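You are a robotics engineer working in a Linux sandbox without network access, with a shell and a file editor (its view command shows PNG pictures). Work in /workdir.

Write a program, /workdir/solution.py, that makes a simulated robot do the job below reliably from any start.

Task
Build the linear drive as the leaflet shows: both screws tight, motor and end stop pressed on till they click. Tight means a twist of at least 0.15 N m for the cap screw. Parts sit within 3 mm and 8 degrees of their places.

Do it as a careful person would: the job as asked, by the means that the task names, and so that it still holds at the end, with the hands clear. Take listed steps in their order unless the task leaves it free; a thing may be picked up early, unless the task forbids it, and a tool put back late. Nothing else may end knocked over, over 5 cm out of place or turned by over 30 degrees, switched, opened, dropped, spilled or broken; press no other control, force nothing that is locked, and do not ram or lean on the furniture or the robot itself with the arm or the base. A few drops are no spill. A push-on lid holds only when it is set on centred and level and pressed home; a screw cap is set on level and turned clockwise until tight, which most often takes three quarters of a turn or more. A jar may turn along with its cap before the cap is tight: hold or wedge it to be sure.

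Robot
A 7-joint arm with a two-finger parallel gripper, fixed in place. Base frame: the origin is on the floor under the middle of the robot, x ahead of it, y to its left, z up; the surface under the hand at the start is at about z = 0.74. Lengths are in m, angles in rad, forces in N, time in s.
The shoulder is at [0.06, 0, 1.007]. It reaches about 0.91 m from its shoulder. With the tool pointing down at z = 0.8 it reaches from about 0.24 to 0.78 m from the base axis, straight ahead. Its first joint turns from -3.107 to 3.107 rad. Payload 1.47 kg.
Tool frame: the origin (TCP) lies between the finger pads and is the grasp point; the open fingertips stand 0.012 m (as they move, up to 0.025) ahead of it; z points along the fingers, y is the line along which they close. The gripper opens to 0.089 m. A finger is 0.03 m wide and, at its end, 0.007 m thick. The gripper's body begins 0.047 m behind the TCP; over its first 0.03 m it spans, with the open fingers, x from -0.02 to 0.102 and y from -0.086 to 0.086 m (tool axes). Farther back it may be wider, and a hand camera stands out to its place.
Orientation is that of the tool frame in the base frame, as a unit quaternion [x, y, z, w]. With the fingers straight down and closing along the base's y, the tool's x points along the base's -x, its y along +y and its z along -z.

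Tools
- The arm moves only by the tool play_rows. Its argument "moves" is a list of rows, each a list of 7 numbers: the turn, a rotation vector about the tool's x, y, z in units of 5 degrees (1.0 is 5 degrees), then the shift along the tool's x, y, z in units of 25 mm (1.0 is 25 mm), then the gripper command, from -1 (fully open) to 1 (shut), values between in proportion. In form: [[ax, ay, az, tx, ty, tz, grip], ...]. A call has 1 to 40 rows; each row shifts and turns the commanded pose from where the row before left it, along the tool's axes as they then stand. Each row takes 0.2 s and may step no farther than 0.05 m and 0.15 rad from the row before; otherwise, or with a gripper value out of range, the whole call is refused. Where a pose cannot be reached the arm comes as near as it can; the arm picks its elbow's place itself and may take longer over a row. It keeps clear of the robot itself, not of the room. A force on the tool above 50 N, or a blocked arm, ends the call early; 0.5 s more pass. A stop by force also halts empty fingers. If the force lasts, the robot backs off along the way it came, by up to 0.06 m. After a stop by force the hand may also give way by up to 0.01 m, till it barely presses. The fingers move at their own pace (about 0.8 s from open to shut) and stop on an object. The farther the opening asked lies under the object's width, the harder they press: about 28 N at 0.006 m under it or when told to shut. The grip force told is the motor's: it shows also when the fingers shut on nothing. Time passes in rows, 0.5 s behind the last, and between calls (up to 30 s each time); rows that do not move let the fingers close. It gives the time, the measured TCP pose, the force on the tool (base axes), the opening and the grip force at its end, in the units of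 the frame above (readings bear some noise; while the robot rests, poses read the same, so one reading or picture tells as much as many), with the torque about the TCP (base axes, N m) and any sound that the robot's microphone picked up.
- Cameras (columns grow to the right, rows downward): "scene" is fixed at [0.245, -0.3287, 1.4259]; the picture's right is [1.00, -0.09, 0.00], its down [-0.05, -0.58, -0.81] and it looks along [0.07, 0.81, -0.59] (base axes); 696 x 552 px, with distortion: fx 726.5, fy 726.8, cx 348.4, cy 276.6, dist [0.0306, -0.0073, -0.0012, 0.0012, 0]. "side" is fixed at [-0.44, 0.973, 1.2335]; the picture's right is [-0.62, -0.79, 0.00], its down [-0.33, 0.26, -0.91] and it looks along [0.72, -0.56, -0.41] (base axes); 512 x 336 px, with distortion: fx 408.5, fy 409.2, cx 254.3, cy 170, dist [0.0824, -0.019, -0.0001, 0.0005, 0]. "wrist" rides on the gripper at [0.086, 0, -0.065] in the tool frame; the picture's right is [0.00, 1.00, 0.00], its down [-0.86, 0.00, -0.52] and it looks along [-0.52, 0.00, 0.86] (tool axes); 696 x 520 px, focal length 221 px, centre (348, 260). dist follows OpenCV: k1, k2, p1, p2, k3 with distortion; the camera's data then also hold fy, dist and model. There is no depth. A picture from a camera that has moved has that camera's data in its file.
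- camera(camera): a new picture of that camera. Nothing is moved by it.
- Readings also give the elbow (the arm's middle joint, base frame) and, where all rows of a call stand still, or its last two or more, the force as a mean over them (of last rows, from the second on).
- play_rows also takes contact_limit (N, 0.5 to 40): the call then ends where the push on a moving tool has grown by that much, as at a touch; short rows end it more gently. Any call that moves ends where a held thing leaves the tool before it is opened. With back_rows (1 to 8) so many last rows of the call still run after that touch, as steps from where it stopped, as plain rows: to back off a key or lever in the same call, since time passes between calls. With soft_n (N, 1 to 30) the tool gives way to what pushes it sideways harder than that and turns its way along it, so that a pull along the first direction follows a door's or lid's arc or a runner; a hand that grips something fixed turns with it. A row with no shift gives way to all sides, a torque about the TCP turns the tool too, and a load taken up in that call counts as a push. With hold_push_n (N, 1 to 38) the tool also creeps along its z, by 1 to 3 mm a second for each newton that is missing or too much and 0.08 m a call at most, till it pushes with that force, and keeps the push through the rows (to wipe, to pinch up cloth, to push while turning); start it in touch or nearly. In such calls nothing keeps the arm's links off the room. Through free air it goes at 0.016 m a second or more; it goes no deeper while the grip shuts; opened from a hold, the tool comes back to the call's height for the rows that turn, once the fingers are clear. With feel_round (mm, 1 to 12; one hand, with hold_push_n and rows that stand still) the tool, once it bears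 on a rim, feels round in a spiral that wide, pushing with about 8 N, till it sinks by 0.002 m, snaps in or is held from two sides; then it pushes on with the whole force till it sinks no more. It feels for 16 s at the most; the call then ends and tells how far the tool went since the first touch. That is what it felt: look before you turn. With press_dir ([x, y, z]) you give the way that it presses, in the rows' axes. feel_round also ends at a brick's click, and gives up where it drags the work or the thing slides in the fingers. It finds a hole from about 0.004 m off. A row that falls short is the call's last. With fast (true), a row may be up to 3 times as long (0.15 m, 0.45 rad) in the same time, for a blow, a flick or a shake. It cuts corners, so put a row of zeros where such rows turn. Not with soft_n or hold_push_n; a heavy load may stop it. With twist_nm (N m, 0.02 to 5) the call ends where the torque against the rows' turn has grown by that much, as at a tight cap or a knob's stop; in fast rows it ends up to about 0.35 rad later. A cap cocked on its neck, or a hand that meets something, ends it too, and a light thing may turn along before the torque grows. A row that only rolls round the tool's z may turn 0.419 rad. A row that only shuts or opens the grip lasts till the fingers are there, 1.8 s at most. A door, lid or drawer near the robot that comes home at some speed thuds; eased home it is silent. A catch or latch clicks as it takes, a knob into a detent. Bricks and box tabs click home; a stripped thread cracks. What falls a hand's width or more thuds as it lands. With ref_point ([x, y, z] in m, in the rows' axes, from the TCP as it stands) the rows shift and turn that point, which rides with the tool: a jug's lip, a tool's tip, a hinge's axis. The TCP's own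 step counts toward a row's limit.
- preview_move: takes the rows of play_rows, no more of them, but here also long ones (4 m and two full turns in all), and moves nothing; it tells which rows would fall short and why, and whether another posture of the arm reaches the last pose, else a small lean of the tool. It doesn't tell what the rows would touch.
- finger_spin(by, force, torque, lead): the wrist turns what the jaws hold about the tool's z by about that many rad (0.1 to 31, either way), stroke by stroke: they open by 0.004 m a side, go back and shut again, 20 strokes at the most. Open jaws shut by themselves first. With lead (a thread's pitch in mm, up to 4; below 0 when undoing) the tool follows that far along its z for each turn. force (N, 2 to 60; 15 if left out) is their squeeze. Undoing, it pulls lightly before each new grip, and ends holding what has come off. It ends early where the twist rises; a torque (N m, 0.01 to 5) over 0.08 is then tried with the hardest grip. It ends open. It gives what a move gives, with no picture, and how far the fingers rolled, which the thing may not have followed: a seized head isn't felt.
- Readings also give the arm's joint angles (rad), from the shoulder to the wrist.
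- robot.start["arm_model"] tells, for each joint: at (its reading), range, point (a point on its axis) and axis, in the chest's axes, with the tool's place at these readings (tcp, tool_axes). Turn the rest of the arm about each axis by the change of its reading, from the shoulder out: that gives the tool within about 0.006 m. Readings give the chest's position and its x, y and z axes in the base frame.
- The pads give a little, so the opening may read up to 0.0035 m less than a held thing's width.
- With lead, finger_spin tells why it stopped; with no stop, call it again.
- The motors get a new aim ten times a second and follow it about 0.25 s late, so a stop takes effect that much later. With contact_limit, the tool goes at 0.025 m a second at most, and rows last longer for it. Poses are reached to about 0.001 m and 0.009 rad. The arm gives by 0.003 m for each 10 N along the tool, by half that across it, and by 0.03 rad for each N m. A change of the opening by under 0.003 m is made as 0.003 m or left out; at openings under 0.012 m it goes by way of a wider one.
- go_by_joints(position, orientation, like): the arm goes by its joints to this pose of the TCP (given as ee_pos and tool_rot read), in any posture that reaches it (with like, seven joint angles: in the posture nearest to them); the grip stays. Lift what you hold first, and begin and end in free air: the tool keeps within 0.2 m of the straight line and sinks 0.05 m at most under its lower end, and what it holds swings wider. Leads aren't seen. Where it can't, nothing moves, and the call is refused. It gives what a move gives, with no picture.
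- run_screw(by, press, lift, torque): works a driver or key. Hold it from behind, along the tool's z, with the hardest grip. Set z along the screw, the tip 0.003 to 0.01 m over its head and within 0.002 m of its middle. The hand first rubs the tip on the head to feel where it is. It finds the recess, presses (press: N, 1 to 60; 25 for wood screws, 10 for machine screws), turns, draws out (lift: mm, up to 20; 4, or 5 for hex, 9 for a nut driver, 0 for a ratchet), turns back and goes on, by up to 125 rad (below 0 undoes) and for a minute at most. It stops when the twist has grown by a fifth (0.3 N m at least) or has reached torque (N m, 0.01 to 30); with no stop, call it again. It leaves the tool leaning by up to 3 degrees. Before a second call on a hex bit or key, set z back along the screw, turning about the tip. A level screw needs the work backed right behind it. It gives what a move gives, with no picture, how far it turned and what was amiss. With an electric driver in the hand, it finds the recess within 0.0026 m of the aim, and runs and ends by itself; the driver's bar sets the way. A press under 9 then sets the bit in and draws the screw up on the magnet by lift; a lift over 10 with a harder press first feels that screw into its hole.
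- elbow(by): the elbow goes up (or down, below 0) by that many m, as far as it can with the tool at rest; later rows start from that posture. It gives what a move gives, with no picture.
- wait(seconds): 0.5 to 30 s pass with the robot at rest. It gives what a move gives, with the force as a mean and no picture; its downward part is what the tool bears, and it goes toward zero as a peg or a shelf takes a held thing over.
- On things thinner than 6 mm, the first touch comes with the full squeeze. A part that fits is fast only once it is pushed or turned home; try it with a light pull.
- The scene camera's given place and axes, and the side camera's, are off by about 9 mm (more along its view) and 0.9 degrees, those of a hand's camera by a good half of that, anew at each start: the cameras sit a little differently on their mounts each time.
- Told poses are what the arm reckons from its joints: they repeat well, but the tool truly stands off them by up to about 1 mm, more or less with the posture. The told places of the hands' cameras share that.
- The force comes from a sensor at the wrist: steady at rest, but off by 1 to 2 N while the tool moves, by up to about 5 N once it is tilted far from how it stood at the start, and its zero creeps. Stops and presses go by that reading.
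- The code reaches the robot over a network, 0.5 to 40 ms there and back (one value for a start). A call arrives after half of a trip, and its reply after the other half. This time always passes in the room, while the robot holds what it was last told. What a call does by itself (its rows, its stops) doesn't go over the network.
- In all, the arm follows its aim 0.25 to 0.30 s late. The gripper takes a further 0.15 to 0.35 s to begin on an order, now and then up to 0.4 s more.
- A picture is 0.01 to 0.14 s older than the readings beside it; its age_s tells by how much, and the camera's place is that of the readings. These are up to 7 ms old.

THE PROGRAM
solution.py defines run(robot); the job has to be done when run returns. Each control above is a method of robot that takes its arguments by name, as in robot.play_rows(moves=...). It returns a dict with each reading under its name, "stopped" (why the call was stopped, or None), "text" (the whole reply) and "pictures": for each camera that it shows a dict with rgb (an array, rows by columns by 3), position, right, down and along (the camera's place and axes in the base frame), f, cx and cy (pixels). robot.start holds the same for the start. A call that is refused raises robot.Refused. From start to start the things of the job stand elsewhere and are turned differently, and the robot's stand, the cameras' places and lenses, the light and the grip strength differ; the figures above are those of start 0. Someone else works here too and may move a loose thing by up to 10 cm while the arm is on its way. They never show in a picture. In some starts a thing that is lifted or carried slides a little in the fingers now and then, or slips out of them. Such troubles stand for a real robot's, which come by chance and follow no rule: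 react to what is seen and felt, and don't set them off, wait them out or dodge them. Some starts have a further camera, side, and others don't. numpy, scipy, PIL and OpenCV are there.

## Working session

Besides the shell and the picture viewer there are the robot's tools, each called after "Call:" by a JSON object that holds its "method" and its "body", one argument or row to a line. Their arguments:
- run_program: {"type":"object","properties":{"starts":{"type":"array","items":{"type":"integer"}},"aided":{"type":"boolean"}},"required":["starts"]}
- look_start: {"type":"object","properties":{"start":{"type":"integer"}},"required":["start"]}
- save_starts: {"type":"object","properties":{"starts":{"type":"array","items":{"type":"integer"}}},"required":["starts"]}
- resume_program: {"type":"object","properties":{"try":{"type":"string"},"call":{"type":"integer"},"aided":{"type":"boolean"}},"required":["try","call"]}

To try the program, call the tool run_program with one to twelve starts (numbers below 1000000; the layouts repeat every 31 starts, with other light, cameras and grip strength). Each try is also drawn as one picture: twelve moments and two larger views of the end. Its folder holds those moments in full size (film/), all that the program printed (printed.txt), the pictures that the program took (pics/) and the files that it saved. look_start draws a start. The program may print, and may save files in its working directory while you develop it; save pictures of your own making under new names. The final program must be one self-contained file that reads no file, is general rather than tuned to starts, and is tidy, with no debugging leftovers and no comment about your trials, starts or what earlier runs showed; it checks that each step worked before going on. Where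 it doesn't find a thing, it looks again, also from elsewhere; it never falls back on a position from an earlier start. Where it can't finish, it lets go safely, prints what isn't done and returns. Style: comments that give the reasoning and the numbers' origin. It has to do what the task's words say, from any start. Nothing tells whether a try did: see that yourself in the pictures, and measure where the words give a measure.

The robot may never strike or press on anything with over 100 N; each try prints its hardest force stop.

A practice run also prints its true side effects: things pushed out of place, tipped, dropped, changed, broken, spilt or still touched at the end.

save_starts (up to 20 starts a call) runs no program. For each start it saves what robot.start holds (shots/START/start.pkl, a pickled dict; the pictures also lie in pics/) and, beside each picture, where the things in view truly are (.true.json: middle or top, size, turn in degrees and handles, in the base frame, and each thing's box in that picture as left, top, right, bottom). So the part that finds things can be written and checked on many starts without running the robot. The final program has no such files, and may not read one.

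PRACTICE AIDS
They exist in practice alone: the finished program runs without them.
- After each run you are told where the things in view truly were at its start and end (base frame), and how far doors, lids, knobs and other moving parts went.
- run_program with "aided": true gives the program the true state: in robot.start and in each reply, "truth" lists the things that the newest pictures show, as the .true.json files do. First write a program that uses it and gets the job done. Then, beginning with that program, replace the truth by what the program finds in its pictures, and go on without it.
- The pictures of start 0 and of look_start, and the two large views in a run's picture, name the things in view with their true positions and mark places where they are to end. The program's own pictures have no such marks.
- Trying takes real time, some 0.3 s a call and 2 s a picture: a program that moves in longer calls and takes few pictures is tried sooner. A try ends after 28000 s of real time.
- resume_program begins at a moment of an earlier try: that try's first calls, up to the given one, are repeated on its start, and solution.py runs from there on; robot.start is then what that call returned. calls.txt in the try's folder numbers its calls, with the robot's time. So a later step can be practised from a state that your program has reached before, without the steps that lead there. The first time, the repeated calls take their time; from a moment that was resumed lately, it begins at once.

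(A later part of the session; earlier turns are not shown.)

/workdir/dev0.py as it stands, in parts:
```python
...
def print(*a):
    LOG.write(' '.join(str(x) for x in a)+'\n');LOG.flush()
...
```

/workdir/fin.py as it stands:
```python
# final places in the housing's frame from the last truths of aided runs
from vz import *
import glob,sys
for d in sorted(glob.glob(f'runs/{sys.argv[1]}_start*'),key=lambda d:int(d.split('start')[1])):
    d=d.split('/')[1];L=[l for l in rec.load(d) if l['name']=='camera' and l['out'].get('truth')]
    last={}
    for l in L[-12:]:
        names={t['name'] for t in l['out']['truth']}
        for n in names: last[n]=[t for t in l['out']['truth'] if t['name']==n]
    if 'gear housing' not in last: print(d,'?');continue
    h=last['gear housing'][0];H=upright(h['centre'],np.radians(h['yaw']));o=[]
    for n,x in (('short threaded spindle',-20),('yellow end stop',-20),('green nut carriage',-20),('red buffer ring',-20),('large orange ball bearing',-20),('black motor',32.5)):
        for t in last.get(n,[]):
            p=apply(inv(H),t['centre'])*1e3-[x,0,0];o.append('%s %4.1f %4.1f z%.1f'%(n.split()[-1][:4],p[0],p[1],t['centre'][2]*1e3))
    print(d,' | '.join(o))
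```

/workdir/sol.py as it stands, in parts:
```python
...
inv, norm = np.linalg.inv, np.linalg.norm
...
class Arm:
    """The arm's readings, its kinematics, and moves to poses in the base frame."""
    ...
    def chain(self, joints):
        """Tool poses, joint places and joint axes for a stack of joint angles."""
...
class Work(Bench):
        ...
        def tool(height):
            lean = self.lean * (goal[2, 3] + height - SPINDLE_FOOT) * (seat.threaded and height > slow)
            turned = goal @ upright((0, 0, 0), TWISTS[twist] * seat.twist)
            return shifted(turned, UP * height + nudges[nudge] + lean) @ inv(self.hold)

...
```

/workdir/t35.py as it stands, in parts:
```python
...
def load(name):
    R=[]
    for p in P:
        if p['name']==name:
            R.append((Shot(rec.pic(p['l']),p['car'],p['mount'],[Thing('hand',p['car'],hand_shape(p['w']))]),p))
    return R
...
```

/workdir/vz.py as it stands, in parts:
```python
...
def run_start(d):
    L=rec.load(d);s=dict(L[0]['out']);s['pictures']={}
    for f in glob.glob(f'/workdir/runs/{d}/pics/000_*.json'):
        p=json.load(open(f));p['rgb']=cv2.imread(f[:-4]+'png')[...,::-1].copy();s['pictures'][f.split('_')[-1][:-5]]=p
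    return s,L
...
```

```bash
cd /workdir && python fin.py 041; for s in 249 257 260 248; do echo == $s; grep -n -A14 "FORCED spindle" runs/041_start$s/log.txt | cut -c1-150; grep -A22 "FORCED carr" runs/041_start$s/log.txt | grep -B30 -m1 "INSTALL motor" | cut -c1-150; grep -A8 "FORCED lean" runs/041_start$s/log.txt | cut -c1-150; done
```

```text
041_start248 spin  0.2  0.0 z841.0 | stop  0.9  0.7 z928.0 | carr  0.2  0.0 z835.0 | ring  0.2  0.0 z813.0 | bear  0.2  0.0 z802.0 | moto  0.0  0.0 z815.0
041_start249 spin  0.2  0.0 z841.0 | stop -0.5  0.7 z928.0 | carr  0.2  0.0 z835.0 | ring  0.2  0.0 z813.0 | bear  0.2  0.0 z802.0 | moto  0.7 -0.7 z815.0
041_start257 spin  0.2  0.0 z841.0 | stop  0.9 -0.7 z928.0 | carr  0.9 -0.7 z835.0 | ring  0.2  0.0 z813.0 | bear  0.2  0.0 z802.0 | moto  0.7 -0.7 z815.0
041_start260 spin  0.9 -0.7 z841.0 | stop 292.9 -183.8 z749.0 | carr  0.9 -0.7 z835.0 | ring  0.9 -0.7 z813.0 | bear  0.9 -0.7 z802.0 | moto 198.7 61.5 z787.0
== 249
32:   FORCED spindle sag 0.02
33-    224 308s hold err (1.6 0.6 20.0|0 tilt 0/0) 
34-    235 322s hold err (2.2 1.1 19.6|0 tilt 0/1) 
35-    244 342s inserted h -0.4 lean 0 guide (0.9 -0.3 -0.1|0 tilt 0/0)
36-    inspect True 0.58 seat (1.0 0.8 1.0|0 tilt 0/0)
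37-    spindle (1.3 0.6 1.0|0 tilt 0/0)
38-STEP 256 the cover
39-256 357s INSTALL cover
40-  256 357s pick cover [0.1928 0.6385 0.7477] w 45 lean 0 cost 0.2
41-   picked w 0.0449 F 28 err (0.4 0.0 -0.3|-0 tilt 0/0) share 0.72
42-    277 389s hold err (0.4 -0.4 -0.7|0 tilt 1/1) SLID [ 0.2433 -0.      0.5933] 0.9
43-    284 402s hold err (1.3 -0.3 0.1|-0 tilt 0/1) 
44-    289 406s hold err (0.2 0.0 -0.1|-0 tilt 0/1) 
45-    294 412s inserted h 0.5 lean -1 guide (1.4 -0.5 -0.1|0 tilt 0/0)
46-    inspect True 0.70 seat (1.3 1.1 -0.6|0 tilt 0/0)
   FORCED carriage yaw 12
    743 1138s hold err (0.1 -0.5 -0.6|13 tilt 0/0) 
    751 1153s inserted h -0.1 lean -38 guide (1.8 -0.7 -0.6|-1 tilt 0/0)
   755 1160s LOOK AGAIN carriage [0.3981 0.4946 0.8346] lastfit 0.51 264 (1.1 -0.4 -0.4|13 tilt 0/0)
   closely carriage 1.44 [0.3982 0.4946 0.8343]
   771 1182s found carriage [0.3982 0.4946 0.8343] (1.2 -0.4 -0.7|-0 tilt 0/0)
    inspect False 0.76 seat (0.3 0.0 -0.3|14 tilt 0/0)
  771 1182s pick carriage [0.3982 0.4946 0.8343] w 40 lean -46 cost 0.1
   picked w 0.0400 F 28 err (0.6 -0.0 -0.7|-0 tilt 0/0) share 0.66
    791 1219s hold err (-0.1 -0.3 -1.0|-1 tilt 0/0) 
    798 1233s inserted h -0.2 lean -46 guide (1.3 -0.2 -0.6|-0 tilt 0/0)
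    inspect True 0.40 seat (-0.7 -0.2 -0.3|-1 tilt 0/0)
STEP 802 the motor
802 1240s INSTALL motor
   FORCED lean None
    click ['snap']
    end stop off [0.4 1.  0. ] share 0.66 seen (0.3 -0.4 0.0|0 tilt 0/0)
END 876 1340.0 cpu 204 MB 305
== 257
29:   FORCED spindle sag 0.012
30-    214 301s hold err (-2.6 -1.2 11.7|0 tilt 0/0) 
31-    225 317s hold err (-2.8 -0.8 11.9|0 tilt 0/1) 
32-    233 337s inserted h -0.1 lean -0 guide (-0.2 0.1 -0.1|0 tilt 0/0)
33-    inspect True 0.60 seat (-1.3 -0.7 1.0|0 tilt 0/1)
34-    spindle (-0.6 -0.6 1.0|0 tilt 1/1)
35-STEP 245 the cover
36-245 352s INSTALL cover
37-  245 352s pick cover [0.1922 0.7279 0.7477] w 45 lean 0 cost 4.1
38-   picked w 0.0447 F 28 err (-1.0 -0.1 -0.3|0 tilt 0/0) share 0.77
39-    267 388s hold err (-0.8 -0.8 -0.4|1 tilt 2/2) SLID [0.565  0.     0.8351] 2.1
40-    275 402s hold err (-0.2 -0.3 0.1|0 tilt 2/2) SLID [-0.4776  0.     -0.9318] -1.9
41-    282 408s hold err (-0.6 -0.4 0.1|0 tilt 2/2) SLID [0.4342 0.     1.0379] 1.6
42-    289 414s hold err (-0.0 -0.4 0.1|0 tilt 0/1) 
43-    294 419s hold err (-0.7 -0.6 0.2|0 tilt 0/1) 
   FORCED carriage yaw -12
    739 1164s hold err (-0.3 0.5 0.0|-13 tilt 0/0) 
    749 1180s inserted h 0.1 lean -38 guide (0.0 0.5 -0.6|-0 tilt 0/0)
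   753 1188s LOOK AGAIN carriage [0.3255 0.4942 0.8346] lastfit 0.47 252 (-0.5 0.2 -0.4|-12 tilt 0/0)
   closely carriage 1.37 [0.3256 0.4938 0.8341]
   771 1212s found carriage [0.3256 0.4938 0.8341] (-0.4 -0.2 -0.9|-0 tilt 0/0)
    inspect False 0.72 seat (-0.9 0.7 -0.3|-12 tilt 0/0)
  771 1212s pick carriage [0.3256 0.4938 0.8341] w 40 lean -46 cost 0.1
   picked w 0.0400 F 28 err (-0.1 0.3 -0.9|-0 tilt 0/0) share 0.63
    790 1252s hold err (-0.6 0.3 -1.5|-0 tilt 0/0) 
    794 1263s inserted h -0.7 lean -46 guide (-0.2 0.2 -0.6|-0 tilt 0/0)
    inspect True 0.41 seat (-0.0 -0.7 -0.3|-0 tilt 0/0)
STEP 798 the motor
798 1271s INSTALL motor
   FORCED lean None
    click ['snap']
    end stop off [ 0.6 -0.9  0. ] share 0.74 seen (-0.2 0.2 0.0|0 tilt 0/0)
END 872 1369.0 cpu 216 MB 299
== 260
31:   FORCED spindle sag 0.016
32-    233 318s hold err (-0.8 -1.0 15.5|0 tilt 0/0) 
33-    242 331s hold err (-0.9 -0.6 16.4|0 tilt 0/0) 
34-    251 352s inserted h -0.3 lean -0 guide (-0.7 -0.7 -0.1|-0 tilt 0/0)
35-    inspect True 0.77 seat (-0.7 -0.3 1.0|0 tilt 0/0)
36-    spindle (-0.3 -0.5 1.0|0 tilt 1/0)
37-STEP 263 the cover
38-263 367s INSTALL cover
39-  SHIFT cover
40-  263 367s pick cover [0.1697 0.7577 0.7477] w 51 lean 22 cost 0.8
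41-   picked w 0.0520 F 28 err (-0.8 0.8 -0.3|1 tilt 0/0) share 0.74
42-    280 401s hold err (0.2 1.0 -0.6|1 tilt 0/0) 
43-    282 406s inserted h 0.1 lean 23 guide (-0.9 -0.4 -0.1|-0 tilt 0/0)
44-  286 410s pick cover [-0.0216  0.6452  0.7477] w 45 lean 0 cost 0.2
45-   picked w 0.0449 F 28 err (0.3 -0.1 -0.3|0 tilt 0/0) share 0.77
   FORCED carriage yaw 9
    984 1595s hold err (-0.4 -0.8 -0.5|10 tilt 0/0) 
    994 1612s inserted h 0.2 lean -38 guide (0.4 -0.7 -0.6|-0 tilt 0/0)
   998 1620s LOOK AGAIN carriage [0.2906 0.5302 0.8346] lastfit 0.46 248 (-0.4 -0.8 -0.4|10 tilt 0/0)
   closely carriage 1.54 [0.2901 0.5303 0.8339]
   1010 1634s found carriage [0.2901 0.5303 0.8339] (-0.9 -0.7 -1.1|0 tilt 0/0)
    inspect False 0.83 seat (-0.6 -1.4 -0.3|10 tilt 0/0)
  1010 1634s pick carriage [0.2901 0.5303 0.8339] w 40 lean -46 cost 0.1
   picked w 0.0400 F 27 err (0.1 0.3 -1.1|0 tilt 0/0) share 0.69
    1032 1676s hold err (-0.7 -0.4 -1.1|1 tilt 0/0) 
    1035 1686s inserted h -0.7 lean -46 guide (0.2 -0.8 -0.6|-0 tilt 0/0)
    inspect True 0.52 seat (-0.5 -0.5 -0.3|1 tilt 0/0)
STEP 1039 the motor
1039 1694s INSTALL motor
== 248
35:   FORCED spindle sag 0.007
36-    254 373s hold err (-0.8 0.2 6.5|0 tilt 0/0) 
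37-    257 383s inserted h 6.7 lean 0 guide (0.5 0.0 -0.1|-0 tilt 0/0)
38-    inspect True 0.58 seat (-0.6 0.1 1.0|0 tilt 0/0)
39-    spindle (-1.1 0.2 1.0|0 tilt 0/0)
40-STEP 269 the cover
41-269 398s INSTALL cover
42-  269 398s pick cover [0.1298 0.6962 0.7477] w 45 lean 0 cost 0.4
43-   picked w 0.0448 F 28 err (-0.4 -0.4 -0.4|0 tilt 0/0) share 0.73
44-    291 433s hold err (-0.6 0.1 0.0|0 tilt 0/1) 
45-    300 448s hold err (-0.2 -0.2 0.1|-0 tilt 0/0) 
46-    304 451s hold err (-0.2 -0.3 0.1|0 tilt 0/0) 
47-    310 458s inserted h 0.2 lean 0 guide (0.0 -0.1 -0.1|0 tilt 0/0)
48-    inspect True 0.59 seat (-1.0 1.2 -0.6|-0 tilt 0/0)
49-STEP 314 setting in the screws
   FORCED lean None
    click ['snap']
    end stop off [ 1.1 -0.   0. ] share 0.74 seen (-0.5 0.3 0.0|0 tilt 0/0)
END 913 1435.3 cpu 258 MB 303
```

```bash
cd /workdir && grep -A70 "INSTALL motor" runs/041_start260/log.txt | cut -c1-150; grep -n "!!" -B6 -A6 runs/041_start260/log.txt | head -60 | cut -c1-150;  grep -n "!!" -B6 -A6 runs/041_start248/log.txt | head -60 | cut -c1-150
```

```text
1039 1694s INSTALL motor
  1039 1694s pick motor [0.4899 0.1749 0.778 ] w 37 lean -15 cost 0.2
   picked w 0.0375 F 28 err (-0.9 -0.2 -0.0|0 tilt 0/1) share 0.80
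   FORCED motor sag
    1061 1723s hold err (0.6 -1.0 8.5|0 tilt 0/1) 
    1067 1730s hold err (-0.3 -0.6 8.3|0 tilt 0/1) 
    1073 1736s hold err (0.1 -0.2 8.3|0 tilt 0/1) 
    1080 1742s hold err (-0.1 -0.7 8.5|0 tilt 0/1) 
    1087 1748s hold err (-0.6 -0.5 8.0|0 tilt 0/1) 
    1092 1753s hold err (-0.3 -0.4 7.7|0 tilt 0/2) 
    1099 1760s hold err (-0.1 -0.5 8.5|0 tilt 0/1) 
    1106 1766s hold err (-0.4 0.8 8.5|0 tilt 1/4) 
    1113 1772s hold err (-1.1 -0.1 8.7|0 tilt 0/1) 
    1120 1779s hold err (-0.4 -0.9 8.8|0 tilt 0/0) 
    1127 1785s hold err (-0.9 0.2 8.0|0 tilt 0/3) 
    1134 1791s hold err (-0.6 -0.0 8.2|0 tilt 0/3) 
    1141 1798s hold err (-0.7 -0.7 8.6|0 tilt 0/0) 
    1148 1804s hold err (0.0 -1.0 8.6|0 tilt 0/0) 
   !! 1149 1805s insert Trouble("the motor won't go home")
  PUT ASIDE motor
    1151 1806s hold err (-1.3 0.0 6.9|0 tilt 1/3) 
    1156 1820s hold err (-0.8 -3.0 7.4|0 tilt 0/8) 
    1162 1826s hold err (-0.6 -3.4 7.3|0 tilt 1/8) 
    1169 1832s hold err (-1.4 -3.8 7.5|0 tilt 0/7) 
    1176 1838s hold err (-1.2 -3.6 7.3|0 tilt 0/7) 
    1183 1845s hold err (-0.6 -3.8 7.4|0 tilt 0/7) 
    1189 1850s hold err (-0.7 -3.0 7.4|0 tilt 0/7) 
    1195 1855s hold err (-0.5 -3.8 7.3|0 tilt 0/7) 
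    1202 1861s hold err (-1.1 -2.9 7.4|0 tilt 0/6) 
    1209 1867s hold err (-1.2 -3.5 7.3|0 tilt 0/6) 
    1216 1874s hold err (-0.8 -3.0 7.4|0 tilt 0/6) 
    1220 1877s hold err (-0.5 -2.9 7.2|0 tilt 0/6) 
    1224 1880s hold err (-1.2 -2.9 7.3|0 tilt 0/6) 
    1231 1886s hold err (-1.0 -3.0 7.2|0 tilt 0/6) 
    1238 1892s hold err (-1.3 -2.8 7.1|0 tilt 0/6) 
   !! 1239 1894s insert Trouble("the motor won't go home")
  PUT ASIDE motor
    1241 1896s hold err (-0.9 -2.9 6.9|0 tilt 0/6) 
    1244 1898s hold err (-0.2 -2.6 7.6|0 tilt 0/6) 
    1250 1904s hold err (-1.0 -3.2 7.1|0 tilt 0/6) 
    1257 1910s hold err (-0.5 -3.1 7.4|0 tilt 0/6) 
    1264 1916s hold err (-0.8 -3.2 7.2|0 tilt 0/6) 
    1269 1920s hold err (-1.0 -2.8 7.5|0 tilt 0/6) 
    1273 1923s hold err (-0.7 -2.9 7.4|0 tilt 0/5) 
    1280 1930s hold err (-0.1 -2.6 7.0|0 tilt 0/5) 
    1284 1933s hold err (-0.7 -3.0 7.4|0 tilt 0/5) 
    1288 1936s hold err (-0.9 -2.7 7.1|0 tilt 0/5) 
    1295 1942s hold err (-0.9 -3.1 7.3|0 tilt 0/5) 
    1302 1948s hold err (-0.2 -2.7 7.2|0 tilt 0/5) 
    1309 1955s hold err (-0.5 -2.3 7.0|0 tilt 0/5) 
    1316 1961s hold err (-0.5 -2.9 7.3|0 tilt 0/5) 
    1321 1965s hold err (-0.8 -2.0 7.2|0 tilt 0/5) 
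   !! 1322 1966s insert Trouble("the motor won't go home")
  PUT ASIDE motor
    1324 1968s hold err (-0.2 -2.9 7.2|0 tilt 0/5) 
    1327 1970s hold err (-0.5 -2.0 7.5|0 tilt 0/5) 
    1329 1972s hold err (-0.2 -2.5 7.0|0 tilt 0/5) 
    1336 1978s hold err (-0.1 -2.4 6.9|0 tilt 0/5) 
    1343 1985s hold err (-0.4 -2.6 6.9|0 tilt 0/4) 
    1347 1988s hold err (-0.6 -2.0 7.0|0 tilt 0/4) 
    1354 1994s hold err (-1.0 -2.9 7.1|0 tilt 0/4) 
    1360 2000s hold err (-0.3 -3.0 7.0|0 tilt 0/4) 
    1364 2003s hold err (-0.8 -1.9 7.1|0 tilt 0/4) 
    1369 2007s hold err (-0.1 -2.2 6.9|0 tilt 0/4) 
    1374 2011s hold err (-0.4 -2.2 7.0|0 tilt 0/4) 
    1380 2016s hold err (0.0 -2.6 7.2|0 tilt 0/4) 
    1387 2022s hold err (-0.8 -2.2 7.4|0 tilt 0/4) 
    1391 2026s hold err (-0.7 -2.6 6.9|0 tilt 0/4) 
    1398 2032s hold err (-0.4 -1.9 7.1|0 tilt 0/4) 
   !! 1399 2033s insert Trouble("the motor won't go home")
  PUT ASIDE motor
53-    329 477s hold err (1.3 0.2 -0.1|0 tilt 0/1) 
54-    337 487s inserted h 0.5 lean -15 guide (-0.2 0.2 -0.6|-0 tilt 0/0)
55-    inspect True 0.63 seat (-0.4 -0.4 -0.5|0 tilt 0/0)
56-341 492s INSTALL screw
57-  341 492s pick screw [0.588  0.5773 0.7505] w 13 lean 30 cost 0.5
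58-   picked w 0.0131 F 28 err (-0.4 0.9 -0.5|0 tilt 0/1) share 0.77
59:   !! 358 518s travel Trouble('the hand met something')
60-  PUT ASIDE screw
61-    360 520s hold err (0.6 0.1 -0.4|0 tilt 2/2) 
62-    366 529s hold err (0.9 0.4 -3.0|0 tilt 0/1) SLID [-1.356   0.      2.3924] 0.0
63-    371 537s inserted h -2.9 lean 30 guide (-0.1 -0.2 -0.6|0 tilt 0/0)
64-   375 541s LOOK AGAIN screw [0.1196 0.5012 0.7476] lastfit 0.42 44 (0.6 0.2 -2.4|0 tilt 1/0)
65-   closely screw 1.74 [0.1188 0.5006 0.7505]
--
69-    402 581s hold err (-1.8 -0.1 0.6|0 tilt 0/0) 
70-    405 585s inserted h 0.3 lean -15 guide (0.3 -0.4 -0.6|0 tilt 0/0)
71-    inspect True 0.50 seat (-0.6 -0.5 -0.5|0 tilt 0/0)
72-STEP 409 tightening the screws
73-409 590s INSTALL key
74-  409 590s pick key [0.4583 0.3105 0.798 ] w 18 lean 0 cost 0.0
75:   !! 416 604s pick Trouble('the key is not where it was')
76-   416 604s LOOK AGAIN key [0.4583 0.3105 0.798 ] lastfit 0.26 67 (62.3 -331.5 4.0|13 tilt 0/180)
77-   closely key 0.55 [0.4846 0.3564 0.7824]
78-   closely key 0.56 [0.354  0.4601 0.7753]
79-   closely key 0.70 [0.4634 0.362  0.768 ]
80-   closely key 1.57 [0.3955 0.6419 0.794 ]
81-   520 781s found key [0.3955 0.6419 0.794 ] (-0.5 -0.1 -0.0|0 tilt 180/180)
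--
202-    1113 1772s hold err (-1.1 -0.1 8.7|0 tilt 0/1) 
203-    1120 1779s hold err (-0.4 -0.9 8.8|0 tilt 0/0) 
204-    1127 1785s hold err (-0.9 0.2 8.0|0 tilt 0/3) 
205-    1134 1791s hold err (-0.6 -0.0 8.2|0 tilt 0/3) 
206-    1141 1798s hold err (-0.7 -0.7 8.6|0 tilt 0/0) 
207-    1148 1804s hold err (0.0 -1.0 8.6|0 tilt 0/0) 
208:   !! 1149 1805s insert Trouble("the motor won't go home")
209-  PUT ASIDE motor
210-    1151 1806s hold err (-1.3 0.0 6.9|0 tilt 1/3) 
211-    1156 1820s hold err (-0.8 -3.0 7.4|0 tilt 0/8) 
212-    1162 1826s hold err (-0.6 -3.4 7.3|0 tilt 1/8) 
213-    1169 1832s hold err (-1.4 -3.8 7.5|0 tilt 0/7) 
214-    1176 1838s hold err (-1.2 -3.6 7.3|0 tilt 0/7) 
--
219-    1209 1867s hold err (-1.2 -3.5 7.3|0 tilt 0/6) 
220-    1216 1874s hold err (-0.8 -3.0 7.4|0 tilt 0/6) 
221-    1220 1877s hold err (-0.5 -2.9 7.2|0 tilt 0/6) 
222-    1224 1880s hold err (-1.2 -2.9 7.3|0 tilt 0/6) 
223-    1231 1886s hold err (-1.0 -3.0 7.2|0 tilt 0/6) 
224-    1238 1892s hold err (-1.3 -2.8 7.1|0 tilt 0/6) 
225:   !! 1239 1894s insert Trouble("the motor won't go home")
226-  PUT ASIDE motor
227-    1241 1896s hold err (-0.9 -2.9 6.9|0 tilt 0/6) 
228-    1244 1898s hold err (-0.2 -2.6 7.6|0 tilt 0/6) 
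229-    1250 1904s hold err (-1.0 -3.2 7.1|0 tilt 0/6) 
230-    1257 1910s hold err (-0.5 -3.1 7.4|0 tilt 0/6) 
231-    1264 1916s hold err (-0.8 -3.2 7.2|0 tilt 0/6) 
--
236-    1288 1936s hold err (-0.9 -2.7 7.1|0 tilt 0/5) 
237-    1295 1942s hold err (-0.9 -3.1 7.3|0 tilt 0/5) 
238-    1302 1948s hold err (-0.2 -2.7 7.2|0 tilt 0/5) 
239-    1309 1955s hold err (-0.5 -2.3 7.0|0 tilt 0/5) 
137-    squeeze True
138-STEP 719 the carriage
139-719 1119s INSTALL carriage
140-  719 1119s pick carriage [0.5764 0.4338 0.7567] w 40 lean -38 cost 0.2
141-   picked w 0.0400 F 28 err (-0.0 -0.1 -0.3|-3 tilt 0/0) share 0.67
142-   FORCED carriage yaw -20
143:   !! 736 1151s travel Trouble('there is no free way for the hand')
144-  PUT ASIDE carriage
145-    738 1160s hold err (-0.2 -0.0 -0.7|-23 tilt 0/0) 
146-    744 1167s hold err (0.7 0.1 -0.2|-23 tilt 0/0) 
147-    750 1175s inserted h -0.1 lean -38 guide (0.8 0.5 -0.6|-0 tilt 0/0)
148-   754 1180s LOOK AGAIN carriage [0.5512 0.0975 0.7566] lastfit 0.44 118 (0.2 0.5 -0.4|-23 tilt 0/0)
149-   closely carriage 1.45 [0.5511 0.0977 0.7567]
```

```bash
cd /workdir && python t45.py 041_start260 338 376 "key,screw" 2>&1 | cut -c1-220; sed -n 76,100p runs/041_start260/log.txt | cut -c1-150; cat t45.py
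```

```text
   338 {} 2 [0.3707, 0.5022, 0.8291] yaw -15 [-0.1, -0.7, 0.4]  
   cam [('cap screw', [0.371, 0.502, 0.797], 134.0, 0), ('cap screw', [0.589, 0.577, 0.75], -18.0, 0), ('tee handled ', [0.46, 0.311, 0.798], -45.0, 0)]
   340 {'contact_limit': 8} 12 [0.3707, 0.5019, 0.8789] yaw -15 [-0.1, -0.2, 0.3]  
   cam [('cap screw', [0.371, 0.502, 0.797], 134.0, 0), ('cap screw', [0.589, 0.577, 0.75], -18.0, 0), ('tee handled ', [0.46, 0.311, 0.798], -45.0, 0)]
   342 {} 2 [0.3707, 0.5019, 0.8787] yaw -15 [-0.1, 0.0, 0.5]  
   343 {} 0 [0.5865, 0.5754, 0.833] yaw 45 [-0.6, -0.3, 0.2]  
   344 {} 1 [0.5864, 0.5756, 0.8335] yaw 45 [-0.4, -0.3, 0.5]  
   cam [('cap screw', [0.371, 0.502, 0.797], 134.0, 0), ('cap screw', [0.589, 0.577, 0.75], -18.0, 0), ('tee handled ', [0.46, 0.311, 0.798], -45.0, 0)]
   346 {} 2 [0.5867, 0.5756, 0.828] yaw 45 [-0.2, -0.4, 0.8]  
   347 {} 2 [0.5872, 0.5764, 0.8282] yaw 45 [-0.3, -0.1, 0.6]  
   348 {} 2 [0.5871, 0.5749, 0.8281] yaw 45 [-0.2, -0.2, 0.7]  
   349 {} 2 [0.5869, 0.5762, 0.8284] yaw 45 [-0.3, -0.1, 0.6]  
   350 {'contact_limit': 4} 11 [0.587, 0.5765, 0.783] yaw 45 [-0.4, -0.2, 0.9]  
   351 {} 2 [0.5869, 0.5765, 0.7829] yaw 45 [-0.2, -0.2, 1.0]  
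   cam [('cap screw', [0.371, 0.502, 0.797], 134.0, 0), ('cap screw', [0.589, 0.577, 0.751], -18.0, 1), ('tee handled ', [0.46, 0.311, 0.798], -45.0, 0)]
   353 {} 3 [0.587, 0.5762, 0.803] yaw 45 [-0.5, -0.5, 0.6]  
   354 {} 3 [0.5865, 0.5765, 0.8525] yaw 45 [-0.4, -0.5, 0.2]  
   355 {} 0 [0.436, 0.5031, 0.8532] yaw 53 [-0.2, -0.2, 0.5]  
   356 {} 0 [0.3017, 0.4108, 0.853] yaw 61 [-3.4, 0.3, 0.2]  
   357 {} 1 [0.2829, 0.4266, 0.8559] yaw 64 [-18.8, 15.1, 1.8]  
   358 {} 3 [0.3139, 0.4017, 0.8628] yaw 59 [-26.1, 7.3, -8.7]  stopped in row 3: 
   359 {'contact_limit': 10} 4 [0.409, 0.3231, 0.8891] yaw 45 [0.2, -0.9, 0.2] thud, thud 
   cam [('cap screw', [0.371, 0.502, 0.797], 134.0, 0), ('cap screw', [0.409, 0.324, 0.857], -19.0, 2), ('tee handled ', [0.396, 0.642, 0.794], -58.0, 180)]
   361 {} 0 [0.309, 0.4058, 0.8491] yaw 69 [-0.3, -0.3, 0.5]  
   362 {} 0 [0.1899, 0.4584, 0.8083] yaw 90 [-0.3, -0.3, 0.2]  
   363 {} 1 [0.1893, 0.4593, 0.8081] yaw 90 [-0.1, -0.3, 0.2]  
   364 {} 2 [0.189, 0.4581, 0.8142] yaw 90 [-0.1, -0.4, 0.2]  
   365 {} 4 [0.1198, 0.4993, 0.8162] yaw 90 [-0.1, -0.3, 0.1]  
   cam [('cap screw', [0.371, 0.502, 0.797], 134.0, 0), ('cap screw', [0.119, 0.501, 0.784], 25.0, 1), ('tee handled ', [0.396, 0.642, 0.794], -58.0, 180)]
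   367 {'contact_limit': 12} 2 [0.12, 0.4991, 0.8159] yaw 90 [-0.4, -0.4, 0.1]  
   368 {'contact_limit': 4} 3 [0.1207, 0.4983, 0.8094] yaw 90 [-0.3, -0.2, 0.2]  
   369 {'contact_limit': 6} 2 [0.1198, 0.4992, 0.8096] yaw 90 [-0.2, -0.3, 0.3]  
   370 {'contact_limit': 6} 2 [0.1198, 0.4991, 0.8096] yaw 90 [-0.2, -0.3, 0.4]  
   371 {'contact_limit': 5} 23 [0.1193, 0.4987, 0.7827] yaw 90 [-0.3, -0.1, 0.5]  stopped in row 17:
   372 {} 2 [0.1194, 0.4988, 0.7828] yaw 90 [-0.1, -0.3, 0.6]  
   cam [('cap screw', [0.371, 0.502, 0.797], 134.0, 0), ('cap screw', [0.119, 0.501, 0.75], 25.0, 0), ('tee handled ', [0.396, 0.642, 0.794], -58.0, 180)]
   374 {'contact_limit': 8} 12 [0.1194, 0.4989, 0.8331] yaw 90 [-0.1, 0.2, 0.2]  
   cam [('cap screw', [0.371, 0.502, 0.797], 134.0, 0), ('cap screw', [0.119, 0.501, 0.75], 25.0, 0), ('tee handled ', [0.396, 0.642, 0.794], -58.0, 180)]
   376 {'contact_limit': 10} 5 [0.1191, 0.499, 0.862] yaw 90 [-0.2, -0.1, 0.2]  
   416 604s LOOK AGAIN key [0.4583 0.3105 0.798 ] lastfit 0.26 67 (62.3 -331.5 4.0|13 tilt 0/180)
   closely key 0.55 [0.4846 0.3564 0.7824]
   closely key 0.56 [0.354  0.4601 0.7753]
   closely key 0.70 [0.4634 0.362  0.768 ]
   closely key 1.57 [0.3955 0.6419 0.794 ]
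   520 781s found key [0.3955 0.6419 0.794 ] (-0.5 -0.1 -0.0|0 tilt 180/180)
  SHIFT key
  520 781s pick key [0.3955 0.6419 0.794 ] w 18 lean -30 cost 3.5
   picked w 0.0179 F 28 err (-0.0 0.2 -0.0|0 tilt 180/180) share 0.82
    539 827s hold err (0.3 1.0 0.6|17 tilt 90/90) 
    541 832s inserted h -0.1 lean 60 guide (-0.9 -0.5 -0.6|0 tilt 0/0)
   545 836s LOOK AGAIN key [0.0916 0.5004 0.7782] lastfit 0.77 79 (-0.4 0.4 0.2|-6 tilt 90/90)
   closely key 1.67 [0.0913 0.4996 0.7779]
   558 852s found key [0.0913 0.4996 0.7779] (-0.7 -0.4 -0.1|-62 tilt 90/90)
  SHIFT key
  558 852s pick key [0.0913 0.4996 0.7779] w 18 lean -30 cost 0.8
   picked w 0.0179 F 28 err (-0.3 0.5 -0.1|30 tilt 90/90) share 0.83
    581 900s hold err (-1.4 1.3 1.3|-0 tilt 0/1) 
    591 915s inserted h 1.3 lean 60 guide (-0.9 -0.5 -0.6|0 tilt 0/0)
   595 920s LOOK AGAIN key [0.4583 0.3115 0.7993] lastfit 0.93 36 (-0.7 1.5 1.3|0 tilt 0/0)
   closely key 1.52 [0.459  0.3106 0.798 ]
   611 938s found key [0.4584 0.3107 0.798 ] (-0.6 0.7 -0.0|0 tilt 1/0)
  611 938s pick key [0.4584 0.3107 0.798 ] w 18 lean -1 cost 0.0
   picked w 0.0179 F 28 err (0.0 -0.2 -0.0|0 tilt 1/0) share 0.80
    628 980s hold err (-0.3 0.2 -0.0|0 tilt 0/1) 
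from vz import *
import sys
d,a,b,name=sys.argv[1],int(sys.argv[2]),int(sys.argv[3]),sys.argv[4]
for l in rec.load(d):
    if a<=l['n']<=b:
        o=l['out']
        if l['name']=='camera': print('   cam',[(t['name'][:12],t['centre'],t['yaw'],t['tilt']) for t in o['truth'] if any(k in t['name'] for k in name.split(','))]);continue
        if len(sys.argv)>5 and not o['stopped']: continue
        print('  ',l['n'],{k:v for k,v in l['kw'].items() if k not in('moves','like','position','orientation')},len(l['kw'].get('moves',[])),o['ee_pos'],'yaw %.0f'%(yaw_of(pose(turn=Rotation.from_quat(o['tool_rot']).as_rotvec()))/DEG),o['ft_force'],o.get('heard') or '',(o['stopped'] or '')[:18])
```

```bash
cd /workdir && cat > t75.py <<'E'
from vz import *
import sys
for l in rec.load(sys.argv[1]):
    if int(sys.argv[2])<=l['n']<=int(sys.argv[3]) and l['name']!='camera':
        o=l['out'];print(l['n'],l['name'],{k:(np.round(v,3).tolist()) for k,v in l['kw'].items()});print('    ->',o['time_s'],o['ee_pos'],o['joint angles'],'elbow',o['elbow'],o['ft_force'],o['ft_torque'],o['stopped']);print('      ',o['text'][:0])
E
python t75.py 041_start260 354 362; ls runs/041_start260/film | head -20; grep -n "^35[4-9]\|^36[01]" runs/041_start260/calls.txt | cut -c1-250
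```

```text
354 play_rows {'moves': [[-0.0, -0.0, 0.0, 0.497, -0.001, -0.866, 1.0], [-0.0, -0.0, 0.0, 0.497, -0.001, -0.866, 1.0], [0.0, 0.0, 0.0, 0.0, 0.0, 0.0, 1.0]]}
    -> 512.5 [0.5865, 0.5765, 0.8525] [0.817, 0.899, 0.024, 1.241, -0.086, 0.483, 0.106] elbow [0.2379, 0.192, 1.148] [-0.4, -0.5, 0.2] [0.05, -0.05, 0.0] None
       
355 go_by_joints {'position': [0.436, 0.503, 0.853], 'orientation': [0.863, 0.435, 0.222, -0.131], 'like': [0.93, 0.425, 0.01, 2.054, 0.19, 0.145, -0.176]}
    -> 514.1 [0.436, 0.5031, 0.8532] [0.913, 0.424, 0.024, 2.053, 0.157, 0.15, -0.147] elbow [0.1621, 0.1341, 1.253] [-0.2, -0.2, 0.5] [-0.01, -0.01, -0.02] None
       
356 go_by_joints {'position': [0.306, 0.407, 0.853], 'orientation': [0.836, 0.485, 0.221, -0.129], 'like': [1.07, 0.031, 0.003, 2.628, 0.264, -0.036, -0.243]}
    -> 516.4 [0.3017, 0.4108, 0.853] [0.942, 0.033, 0.131, 2.627, 0.201, -0.035, -0.188] elbow [0.0909, 0.0539, 1.2979] [-3.4, 0.3, 0.2] [0.05, -0.31, -0.18] None
       
357 play_rows {'moves': [[0.0, 0.0, 0.0, 0.0, 0.0, 0.0, 1.0]]}
    -> 517.1 [0.2829, 0.4266, 0.8559] [0.934, 0.035, 0.197, 2.611, 0.269, -0.028, -0.257] elbow [0.089, 0.056, 1.298] [-18.8, 15.1, 1.8] [-1.29, -1.48, -1.16] None
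       
358 play_rows {'moves': [[-0.201, -0.029, 0.312, -0.158, 0.588, -0.026, 1.0], [-0.201, -0.029, 0.312, -0.142, 0.593, -0.015, 1.0], [0.0, 0.0, 0.0, 0.0, 0.0, 0.0, 1.0]]}
    -> 518.5 [0.3139, 0.4017, 0.8628] [0.853, 0.0, 0.206, 2.595, 0.435, 0.059, -0.414] elbow [0.0859, 0.046, 1.3001] [-26.1, 7.3, -8.7] [-0.13, -2.25, -1.06] stopped in row 3: the arm was blocked; the commanded pose is now the measured one
       
359 play_rows {'moves': [[0.0, -0.0, -0.0, 0.189, -0.012, -0.352, 1.0], [0.0, -0.0, -0.0, 0.189, -0.012, -0.352, 1.0], [0.0, -0.0, -0.0, 0.189, -0.012, -0.352, 1.0], [0.0, 0.0, 0.0, 0.0, 0.0, 0.0, 1.0]], 'contact_limit': 10}
    -> 520.5 [0.409, 0.3231, 0.8891] [0.777, -0.08, -0.016, 2.592, 0.178, 0.141, -0.199] elbow [0.081, 0.0201, 1.303] [0.2, -0.9, 0.2] [0.05, 0.02, 0.02] None
       
361 go_by_joints {'position': [0.309, 0.406, 0.849], 'orientation': [0.807, 0.544, 0.216, -0.085], 'like': [0.991, 0.042, -0.002, 2.594, -0.237, 0.039, 0.038]}
    -> 523.0 [0.309, 0.4058, 0.8491] [0.853, 0.04, 0.122, 2.59, -0.316, 0.047, 0.103] elbow [0.097, 0.053, 1.2979] [-0.3, -0.3, 0.5] [0.0, -0.02, 0.0] None
       
362 go_by_joints {'position': [0.189, 0.459, 0.808], 'orientation': [0.683, 0.684, 0.181, -0.182], 'like': [0.441, 0.296, 0.621, 2.533, -0.915, -0.126, 0.365]}
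    -> 524.7 [0.1899, 0.4584, 0.8083] [0.429, 0.297, 0.632, 2.538, -0.899, -0.131, 0.351] elbow [0.1619, 0.0808, 1.275] [-0.3, -0.3, 0.2] [0.01, -0.04, -0.02] None
       
00_0s.png
01_100s.png
02_195s.png
03_381s.png
04_723s.png
05_1010s.png
06_1243s.png
07_1699s.png
08_2313s.png
09_2843s.png
10_3317s.png
11_3799s.png
354:354 512.5 s play_rows
355:355 514.1 s go_by_joints
356:356 516.4 s go_by_joints
357:357 517.1 s play_rows
358:358 518.5 s play_rows
359:359 520.5 s play_rows
360:360 520.5 s camera
361:361 523.0 s go_by_joints
```

```bash
cd /workdir && cat > t76.py <<'E'
from vz import *
import glob
rows=[]
for d in sorted(glob.glob('runs/03[6-9]_*')+glob.glob('runs/04[01]_*')):
    d=d.split('/')[1];s,L=run_start(d)
    class R: start=s
    arm=Arm(R);C=[l for l in L if l['name'] in('play_rows','go_by_joints')]
    J=np.array([l['out']['joint angles'] for l in C]);tool,piv,ax=arm.chain(J)
    jac=np.concatenate([np.cross(ax,tool[:,None,:3,3]-piv),ax*.3],2);sv=np.linalg.svd(jac,compute_uv=False)[:,-1]
    for i,l in enumerate(C):
        o=l['out'];still=l['name']=='play_rows' and not np.abs(np.array(l['kw']['moves'])[:,:6]).any() and 'hold_push_n' not in l['kw']
        drift=norm(np.array(o['ee_pos'])-C[i-1]['out']['ee_pos'])*1e3 if still and i else -1
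        miss=norm(np.array(o['ee_pos'])-l['kw']['position'])*1e3 if l['name']=='go_by_joints' else -1
        rows.append((sv[i],d,l['n'],l['name'],len(l['kw'].get('moves',[])),J[i],norm(o['ft_force']),drift,miss,o['stopped']))
rows.sort(key=lambda r:r[0]);print(len(rows),np.percentile([r[0] for r in rows],[0.1,1,5,25,50]))
for r in rows[:70]: print('%.4f'%r[0],*r[1:5],r[5].round(2),'F %.1f drift %.1f miss %.1f'%r[6:9],(r[9] or '')[:30])
pickle.dump(rows,open('/tmp/sv.pkl','wb'))
E
python t76.py
```

```text
Traceback (most recent call last):
  File "/workdir/t76.py", line 5, in <module>
    d=d.split('/')[1];s,L=run_start(d)
                          ~~~~~~~~~^^^
  File "/workdir/vz.py", line 52, in run_start
    L=rec.load(d);s=dict(L[0]['out']);s['pictures']={}
  File "/workdir/rec.py", line 4, in load
    L=[];f=open(f'/workdir/runs/{d}/rec.pkl','rb')
           ~~~~^^^^^^^^^^^^^^^^^^^^^^^^^^^^^^^^^^^
FileNotFoundError: [Errno 2] No such file or directory: '/workdir/runs/037_start0/rec.pkl'
```

```bash
cd /workdir && sed -i "s#runs/03\[6-9\]_\*#runs/03[689]_*#" t76.py && python t76.py
```

```text
45391 [0.016 0.033 0.059 0.089 0.105]
0.0017 039_start216 732 go_by_joints 0 [ 0.83  0.16  0.02  2.38 -1.67 -0.19 -1.79] F 0.6 drift -1.0 miss 0.5 
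0.0026 038_start164 306 play_rows 5 [ 1.44  1.19 -0.44  0.42  0.4   1.57  2.84] F 1.7 drift -1.0 miss -1.0 
0.0034 038_start160 278 play_rows 11 [ 1.35  1.2  -0.1   0.36  0.1   1.58  2.59] F 0.4 drift -1.0 miss -1.0 
0.0051 040_start246 938 play_rows 2 [ 1.76  0.38 -1.06  2.46  1.58 -0.14  2.35] F 1.8 drift -1.0 miss -1.0 
0.0052 039_start212 929 play_rows 4 [ 1.16  0.37 -0.08  2.26 -1.61 -0.15 -0.77] F 4.0 drift -1.0 miss -1.0 
0.0065 038_start170 749 play_rows 2 [ 1.45  0.33 -0.22  2.18  1.74 -0.23  1.83] F 1.7 drift -1.0 miss -1.0 
0.0069 038_start165 670 play_rows 3 [ 0.54  0.11  0.53  2.67  1.07 -0.17  2.08] F 1.3 drift -1.0 miss -1.0 
0.0071 038_start170 748 play_rows 25 [ 1.43  0.33 -0.19  2.17  1.75 -0.23  1.81] F 1.9 drift -1.0 miss -1.0 
0.0071 039_start212 801 play_rows 4 [ 1.56  0.42 -0.27  2.21 -1.41 -0.24 -0.49] F 1.2 drift -1.0 miss -1.0 
0.0090 039_start205 420 go_by_joints 0 [ 0.7   0.2  -0.01  2.4   1.29 -0.25 -0.58] F 0.6 drift -1.0 miss 0.4 
0.0093 038_start170 751 play_rows 2 [ 1.7   0.38 -0.48  2.19  1.75 -0.14  1.88] F 1.1 drift 0.1 miss -1.0 
0.0093 038_start170 750 play_rows 6 [ 1.7   0.38 -0.48  2.19  1.75 -0.14  1.88] F 0.8 drift -1.0 miss -1.0 stopped in row 6: the force on
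0.0095 038_start165 681 play_rows 2 [-1.3  -0.37  2.52  2.26  1.52 -0.12  2.13] F 1.1 drift -1.0 miss -1.0 
0.0096 039_start205 445 play_rows 5 [ 0.1  -0.12 -0.02  2.86 -0.85 -0.1  -0.76] F 0.5 drift -1.0 miss -1.0 
0.0097 038_start165 680 play_rows 25 [-1.31 -0.37  2.52  2.26  1.52 -0.11  2.13] F 1.0 drift -1.0 miss -1.0 
0.0099 036_start105 601 play_rows 2 [ 1.02  0.03 -0.01  2.65  0.08 -0.05 -0.07] F 14.4 drift -1.0 miss -1.0 
0.0102 038_start165 749 play_rows 25 [ 1.78  0.32 -0.54  2.24  1.82 -0.15  1.81] F 1.4 drift -1.0 miss -1.0 
0.0104 038_start165 683 play_rows 2 [-1.27 -0.39  2.49  2.25  1.6  -0.11  2.06] F 1.5 drift -1.0 miss -1.0 
0.0104 038_start165 751 play_rows 2 [ 1.78  0.33 -0.54  2.23  1.83 -0.15  1.81] F 1.2 drift -1.0 miss -1.0 
0.0108 038_start163 832 play_rows 2 [ 1.42  0.26 -0.16  2.36  1.28 -0.26  2.29] F 0.4 drift -1.0 miss -1.0 
0.0108 036_start105 599 go_by_joints 0 [ 1.02  0.03  0.04  2.64  0.15 -0.05 -0.14] F 2.7 drift -1.0 miss 0.8 
0.0111 038_start165 750 play_rows 2 [ 1.79  0.33 -0.56  2.23  1.83 -0.14  1.8 ] F 1.4 drift -1.0 miss -1.0 
0.0111 038_start165 752 play_rows 2 [ 1.79  0.33 -0.56  2.23  1.83 -0.14  1.8 ] F 1.1 drift -1.0 miss -1.0 
0.0114 038_start163 835 play_rows 2 [ 1.4   0.26 -0.14  2.36  1.26 -0.26  2.31] F 0.5 drift -1.0 miss -1.0 
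0.0114 038_start165 684 play_rows 2 [-1.27 -0.38  2.48  2.25  1.55 -0.1   2.11] F 1.0 drift -1.0 miss -1.0 
0.0115 036_start105 600 play_rows 1 [ 1.    0.03  0.05  2.64  0.18 -0.04 -0.17] F 6.9 drift 4.6 miss -1.0 
0.0122 040_start205 750 go_by_joints 0 [ 0.13  0.19  0.02  2.29 -1.71 -0.09 -1.55] F 0.5 drift -1.0 miss 0.7 
0.0126 038_start163 842 go_by_joints 0 [ 1.06  0.2   0.16  1.82  2.   -0.12  0.4 ] F 2.1 drift -1.0 miss 1.7 
0.0128 040_start205 751 play_rows 1 [ 0.14  0.19  0.02  2.29 -1.71 -0.08 -1.55] F 0.4 drift 0.4 miss -1.0 
0.0129 041_start260 356 go_by_joints 0 [ 0.94  0.03  0.13  2.63  0.2  -0.04 -0.19] F 3.4 drift -1.0 miss 5.8 
0.0138 038_start163 833 play_rows 2 [ 1.37  0.26 -0.11  2.38  1.22 -0.28  2.35] F 0.8 drift -1.0 miss -1.0 
0.0138 038_start163 834 play_rows 2 [ 1.37  0.26 -0.11  2.38  1.22 -0.28  2.35] F 0.6 drift -1.0 miss -1.0 
0.0139 038_start163 831 play_rows 25 [ 1.38  0.26 -0.11  2.38  1.22 -0.29  2.35] F 0.8 drift -1.0 miss -1.0 
0.0142 040_start246 929 play_rows 1 [ 0.3   0.16 -0.01  2.5   0.87 -0.24  2.53] F 1.7 drift 0.2 miss -1.0 
0.0142 040_start246 928 go_by_joints 0 [ 0.3   0.16 -0.01  2.5   0.87 -0.24  2.53] F 2.0 drift -1.0 miss 1.0 
0.0142 038_start165 682 play_rows 2 [-1.26 -0.39  2.47  2.22  1.7  -0.08  1.95] F 1.0 drift -1.0 miss -1.0 
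0.0143 040_start246 937 play_rows 25 [ 1.84  0.44 -1.16  2.49  1.47 -0.07  2.48] F 2.1 drift -1.0 miss -1.0 
0.0143 041_start260 357 play_rows 1 [ 0.93  0.04  0.2   2.61  0.27 -0.03 -0.26] F 24.2 drift 24.7 miss -1.0 
0.0145 039_start191 619 play_rows 3 [ 0.06  0.24 -0.01  2.46 -0.97 -0.15 -0.62] F 1.0 drift -1.0 miss -1.0 
0.0153 040_start220 729 play_rows 2 [ 0.55  0.25  0.49  2.26  1.64 -0.06  1.38] F 1.3 drift -1.0 miss -1.0 
0.0154 038_start161 986 play_rows 2 [-0.27  0.08  0.18  2.36 -2.48 -0.06 -0.72] F 3.2 drift -1.0 miss -1.0 
0.0154 039_start212 982 play_rows 2 [ 1.5   0.4  -0.68  2.19 -1.27 -0.16 -1.66] F 0.8 drift 2.5 miss -1.0 
0.0155 039_start205 467 go_by_joints 0 [-0.11  0.08 -0.07  2.58 -0.14 -0.22 -0.01] F 0.5 drift -1.0 miss 0.5 
0.0156 040_start220 728 play_rows 2 [ 0.55  0.24  0.49  2.27  1.64 -0.06  1.38] F 1.3 drift -1.0 miss -1.0 
0.0156 040_start220 730 play_rows 2 [ 0.55  0.24  0.49  2.27  1.61 -0.06  1.41] F 1.3 drift -1.0 miss -1.0 
0.0156 040_start220 731 play_rows 2 [ 0.55  0.24  0.49  2.27  1.61 -0.06  1.41] F 1.4 drift -1.0 miss -1.0 
0.0157 038_start161 984 play_rows 2 [-0.26  0.08  0.17  2.36 -2.45 -0.06 -0.76] F 1.0 drift -1.0 miss -1.0 
0.0157 040_start220 733 play_rows 2 [ 0.56  0.26  0.49  2.24  1.69 -0.06  1.32] F 1.1 drift 0.1 miss -1.0 
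0.0157 040_start220 732 play_rows 6 [ 0.56  0.26  0.49  2.24  1.69 -0.06  1.32] F 1.0 drift -1.0 miss -1.0 stopped in row 6: the force on
0.0158 038_start165 686 play_rows 2 [-1.25 -0.42  2.46  2.21  1.74 -0.08  1.93] F 0.9 drift 0.1 miss -1.0 
0.0158 038_start165 685 play_rows 6 [-1.25 -0.42  2.46  2.21  1.74 -0.08  1.93] F 1.0 drift -1.0 miss -1.0 stopped in row 6: the force on
0.0159 039_start191 621 play_rows 3 [-0.81  0.41  0.7   2.45 -1.26 -0.23 -0.4 ] F 1.0 drift -1.0 miss -1.0 
0.0159 038_start161 983 play_rows 25 [-0.26  0.07  0.18  2.36 -2.46 -0.06 -0.75] F 1.6 drift -1.0 miss -1.0 
0.0159 038_start161 985 play_rows 2 [-0.26  0.08  0.18  2.36 -2.47 -0.06 -0.74] F 2.0 drift -1.0 miss -1.0 
0.0159 039_start205 446 play_rows 5 [-0.04 -0.08  0.08  2.87 -0.7  -0.27 -0.61] F 0.7 drift -1.0 miss -1.0 
0.0160 038_start171 943 go_by_joints 0 [ 0.32  0.1   0.03  2.36 -1.24 -0.05  1.13] F 0.9 drift -1.0 miss 1.1 
0.0161 036_start128 727 play_rows 6 [ 1.39  0.37 -0.56  2.18 -1.31 -0.1  -1.64] F 4.1 drift -1.0 miss -1.0 
0.0162 038_start161 987 play_rows 2 [-0.26  0.07  0.18  2.36 -2.46 -0.05 -0.75] F 1.1 drift -1.0 miss -1.0 
0.0162 039_start212 981 play_rows 6 [ 1.46  0.39 -0.64  2.19 -1.26 -0.14 -1.68] F 2.5 drift -1.0 miss -1.0 
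0.0165 040_start220 727 play_rows 24 [ 0.56  0.23  0.49  2.28  1.54 -0.05  1.49] F 1.5 drift -1.0 miss -1.0 
0.0165 039_start205 428 go_by_joints 0 [ 0.59  0.07 -0.02  2.65  0.4  -0.25 -0.85] F 0.2 drift -1.0 miss 0.5 
0.0167 038_start171 1227 play_rows 2 [ 1.26  0.35 -0.43  2.17 -1.39 -0.07 -1.61] F 0.9 drift 0.1 miss -1.0 
0.0167 038_start171 1226 play_rows 6 [ 1.26  0.35 -0.43  2.17 -1.39 -0.07 -1.61] F 3.6 drift -1.0 miss -1.0 
0.0167 038_start165 753 play_rows 6 [ 1.86  0.36 -0.63  2.22  1.91 -0.11  1.74] F 0.4 drift -1.0 miss -1.0 stopped in row 6: the force on
0.0167 038_start165 754 play_rows 2 [ 1.86  0.36 -0.63  2.22  1.91 -0.11  1.74] F 0.8 drift 0.0 miss -1.0 
0.0170 036_start127 690 play_rows 2 [ 1.73  0.4  -1.06  2.31 -1.36 -0.32 -1.63] F 0.9 drift -1.0 miss -1.0 
0.0171 038_start161 1013 play_rows 5 [-0.13 -0.3  -0.17  2.61 -1.98 -0.06 -1.12] F 2.4 drift -1.0 miss -1.0 
0.0172 036_start117 881 play_rows 6 [ 0.65 -0.14  0.09  2.47 -1.29 -0.03 -1.87] F 0.5 drift -1.0 miss -1.0 
0.0173 038_start163 837 play_rows 2 [ 1.3   0.27 -0.04  2.39  1.14 -0.3   2.43] F 0.9 drift 0.0 miss -1.0 
0.0173 036_start127 710 play_rows 3 [ 0.68 -0.22 -0.03  2.84 -1.3   0.   -1.84] F 1.2 drift -1.0 miss -1.0 
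```

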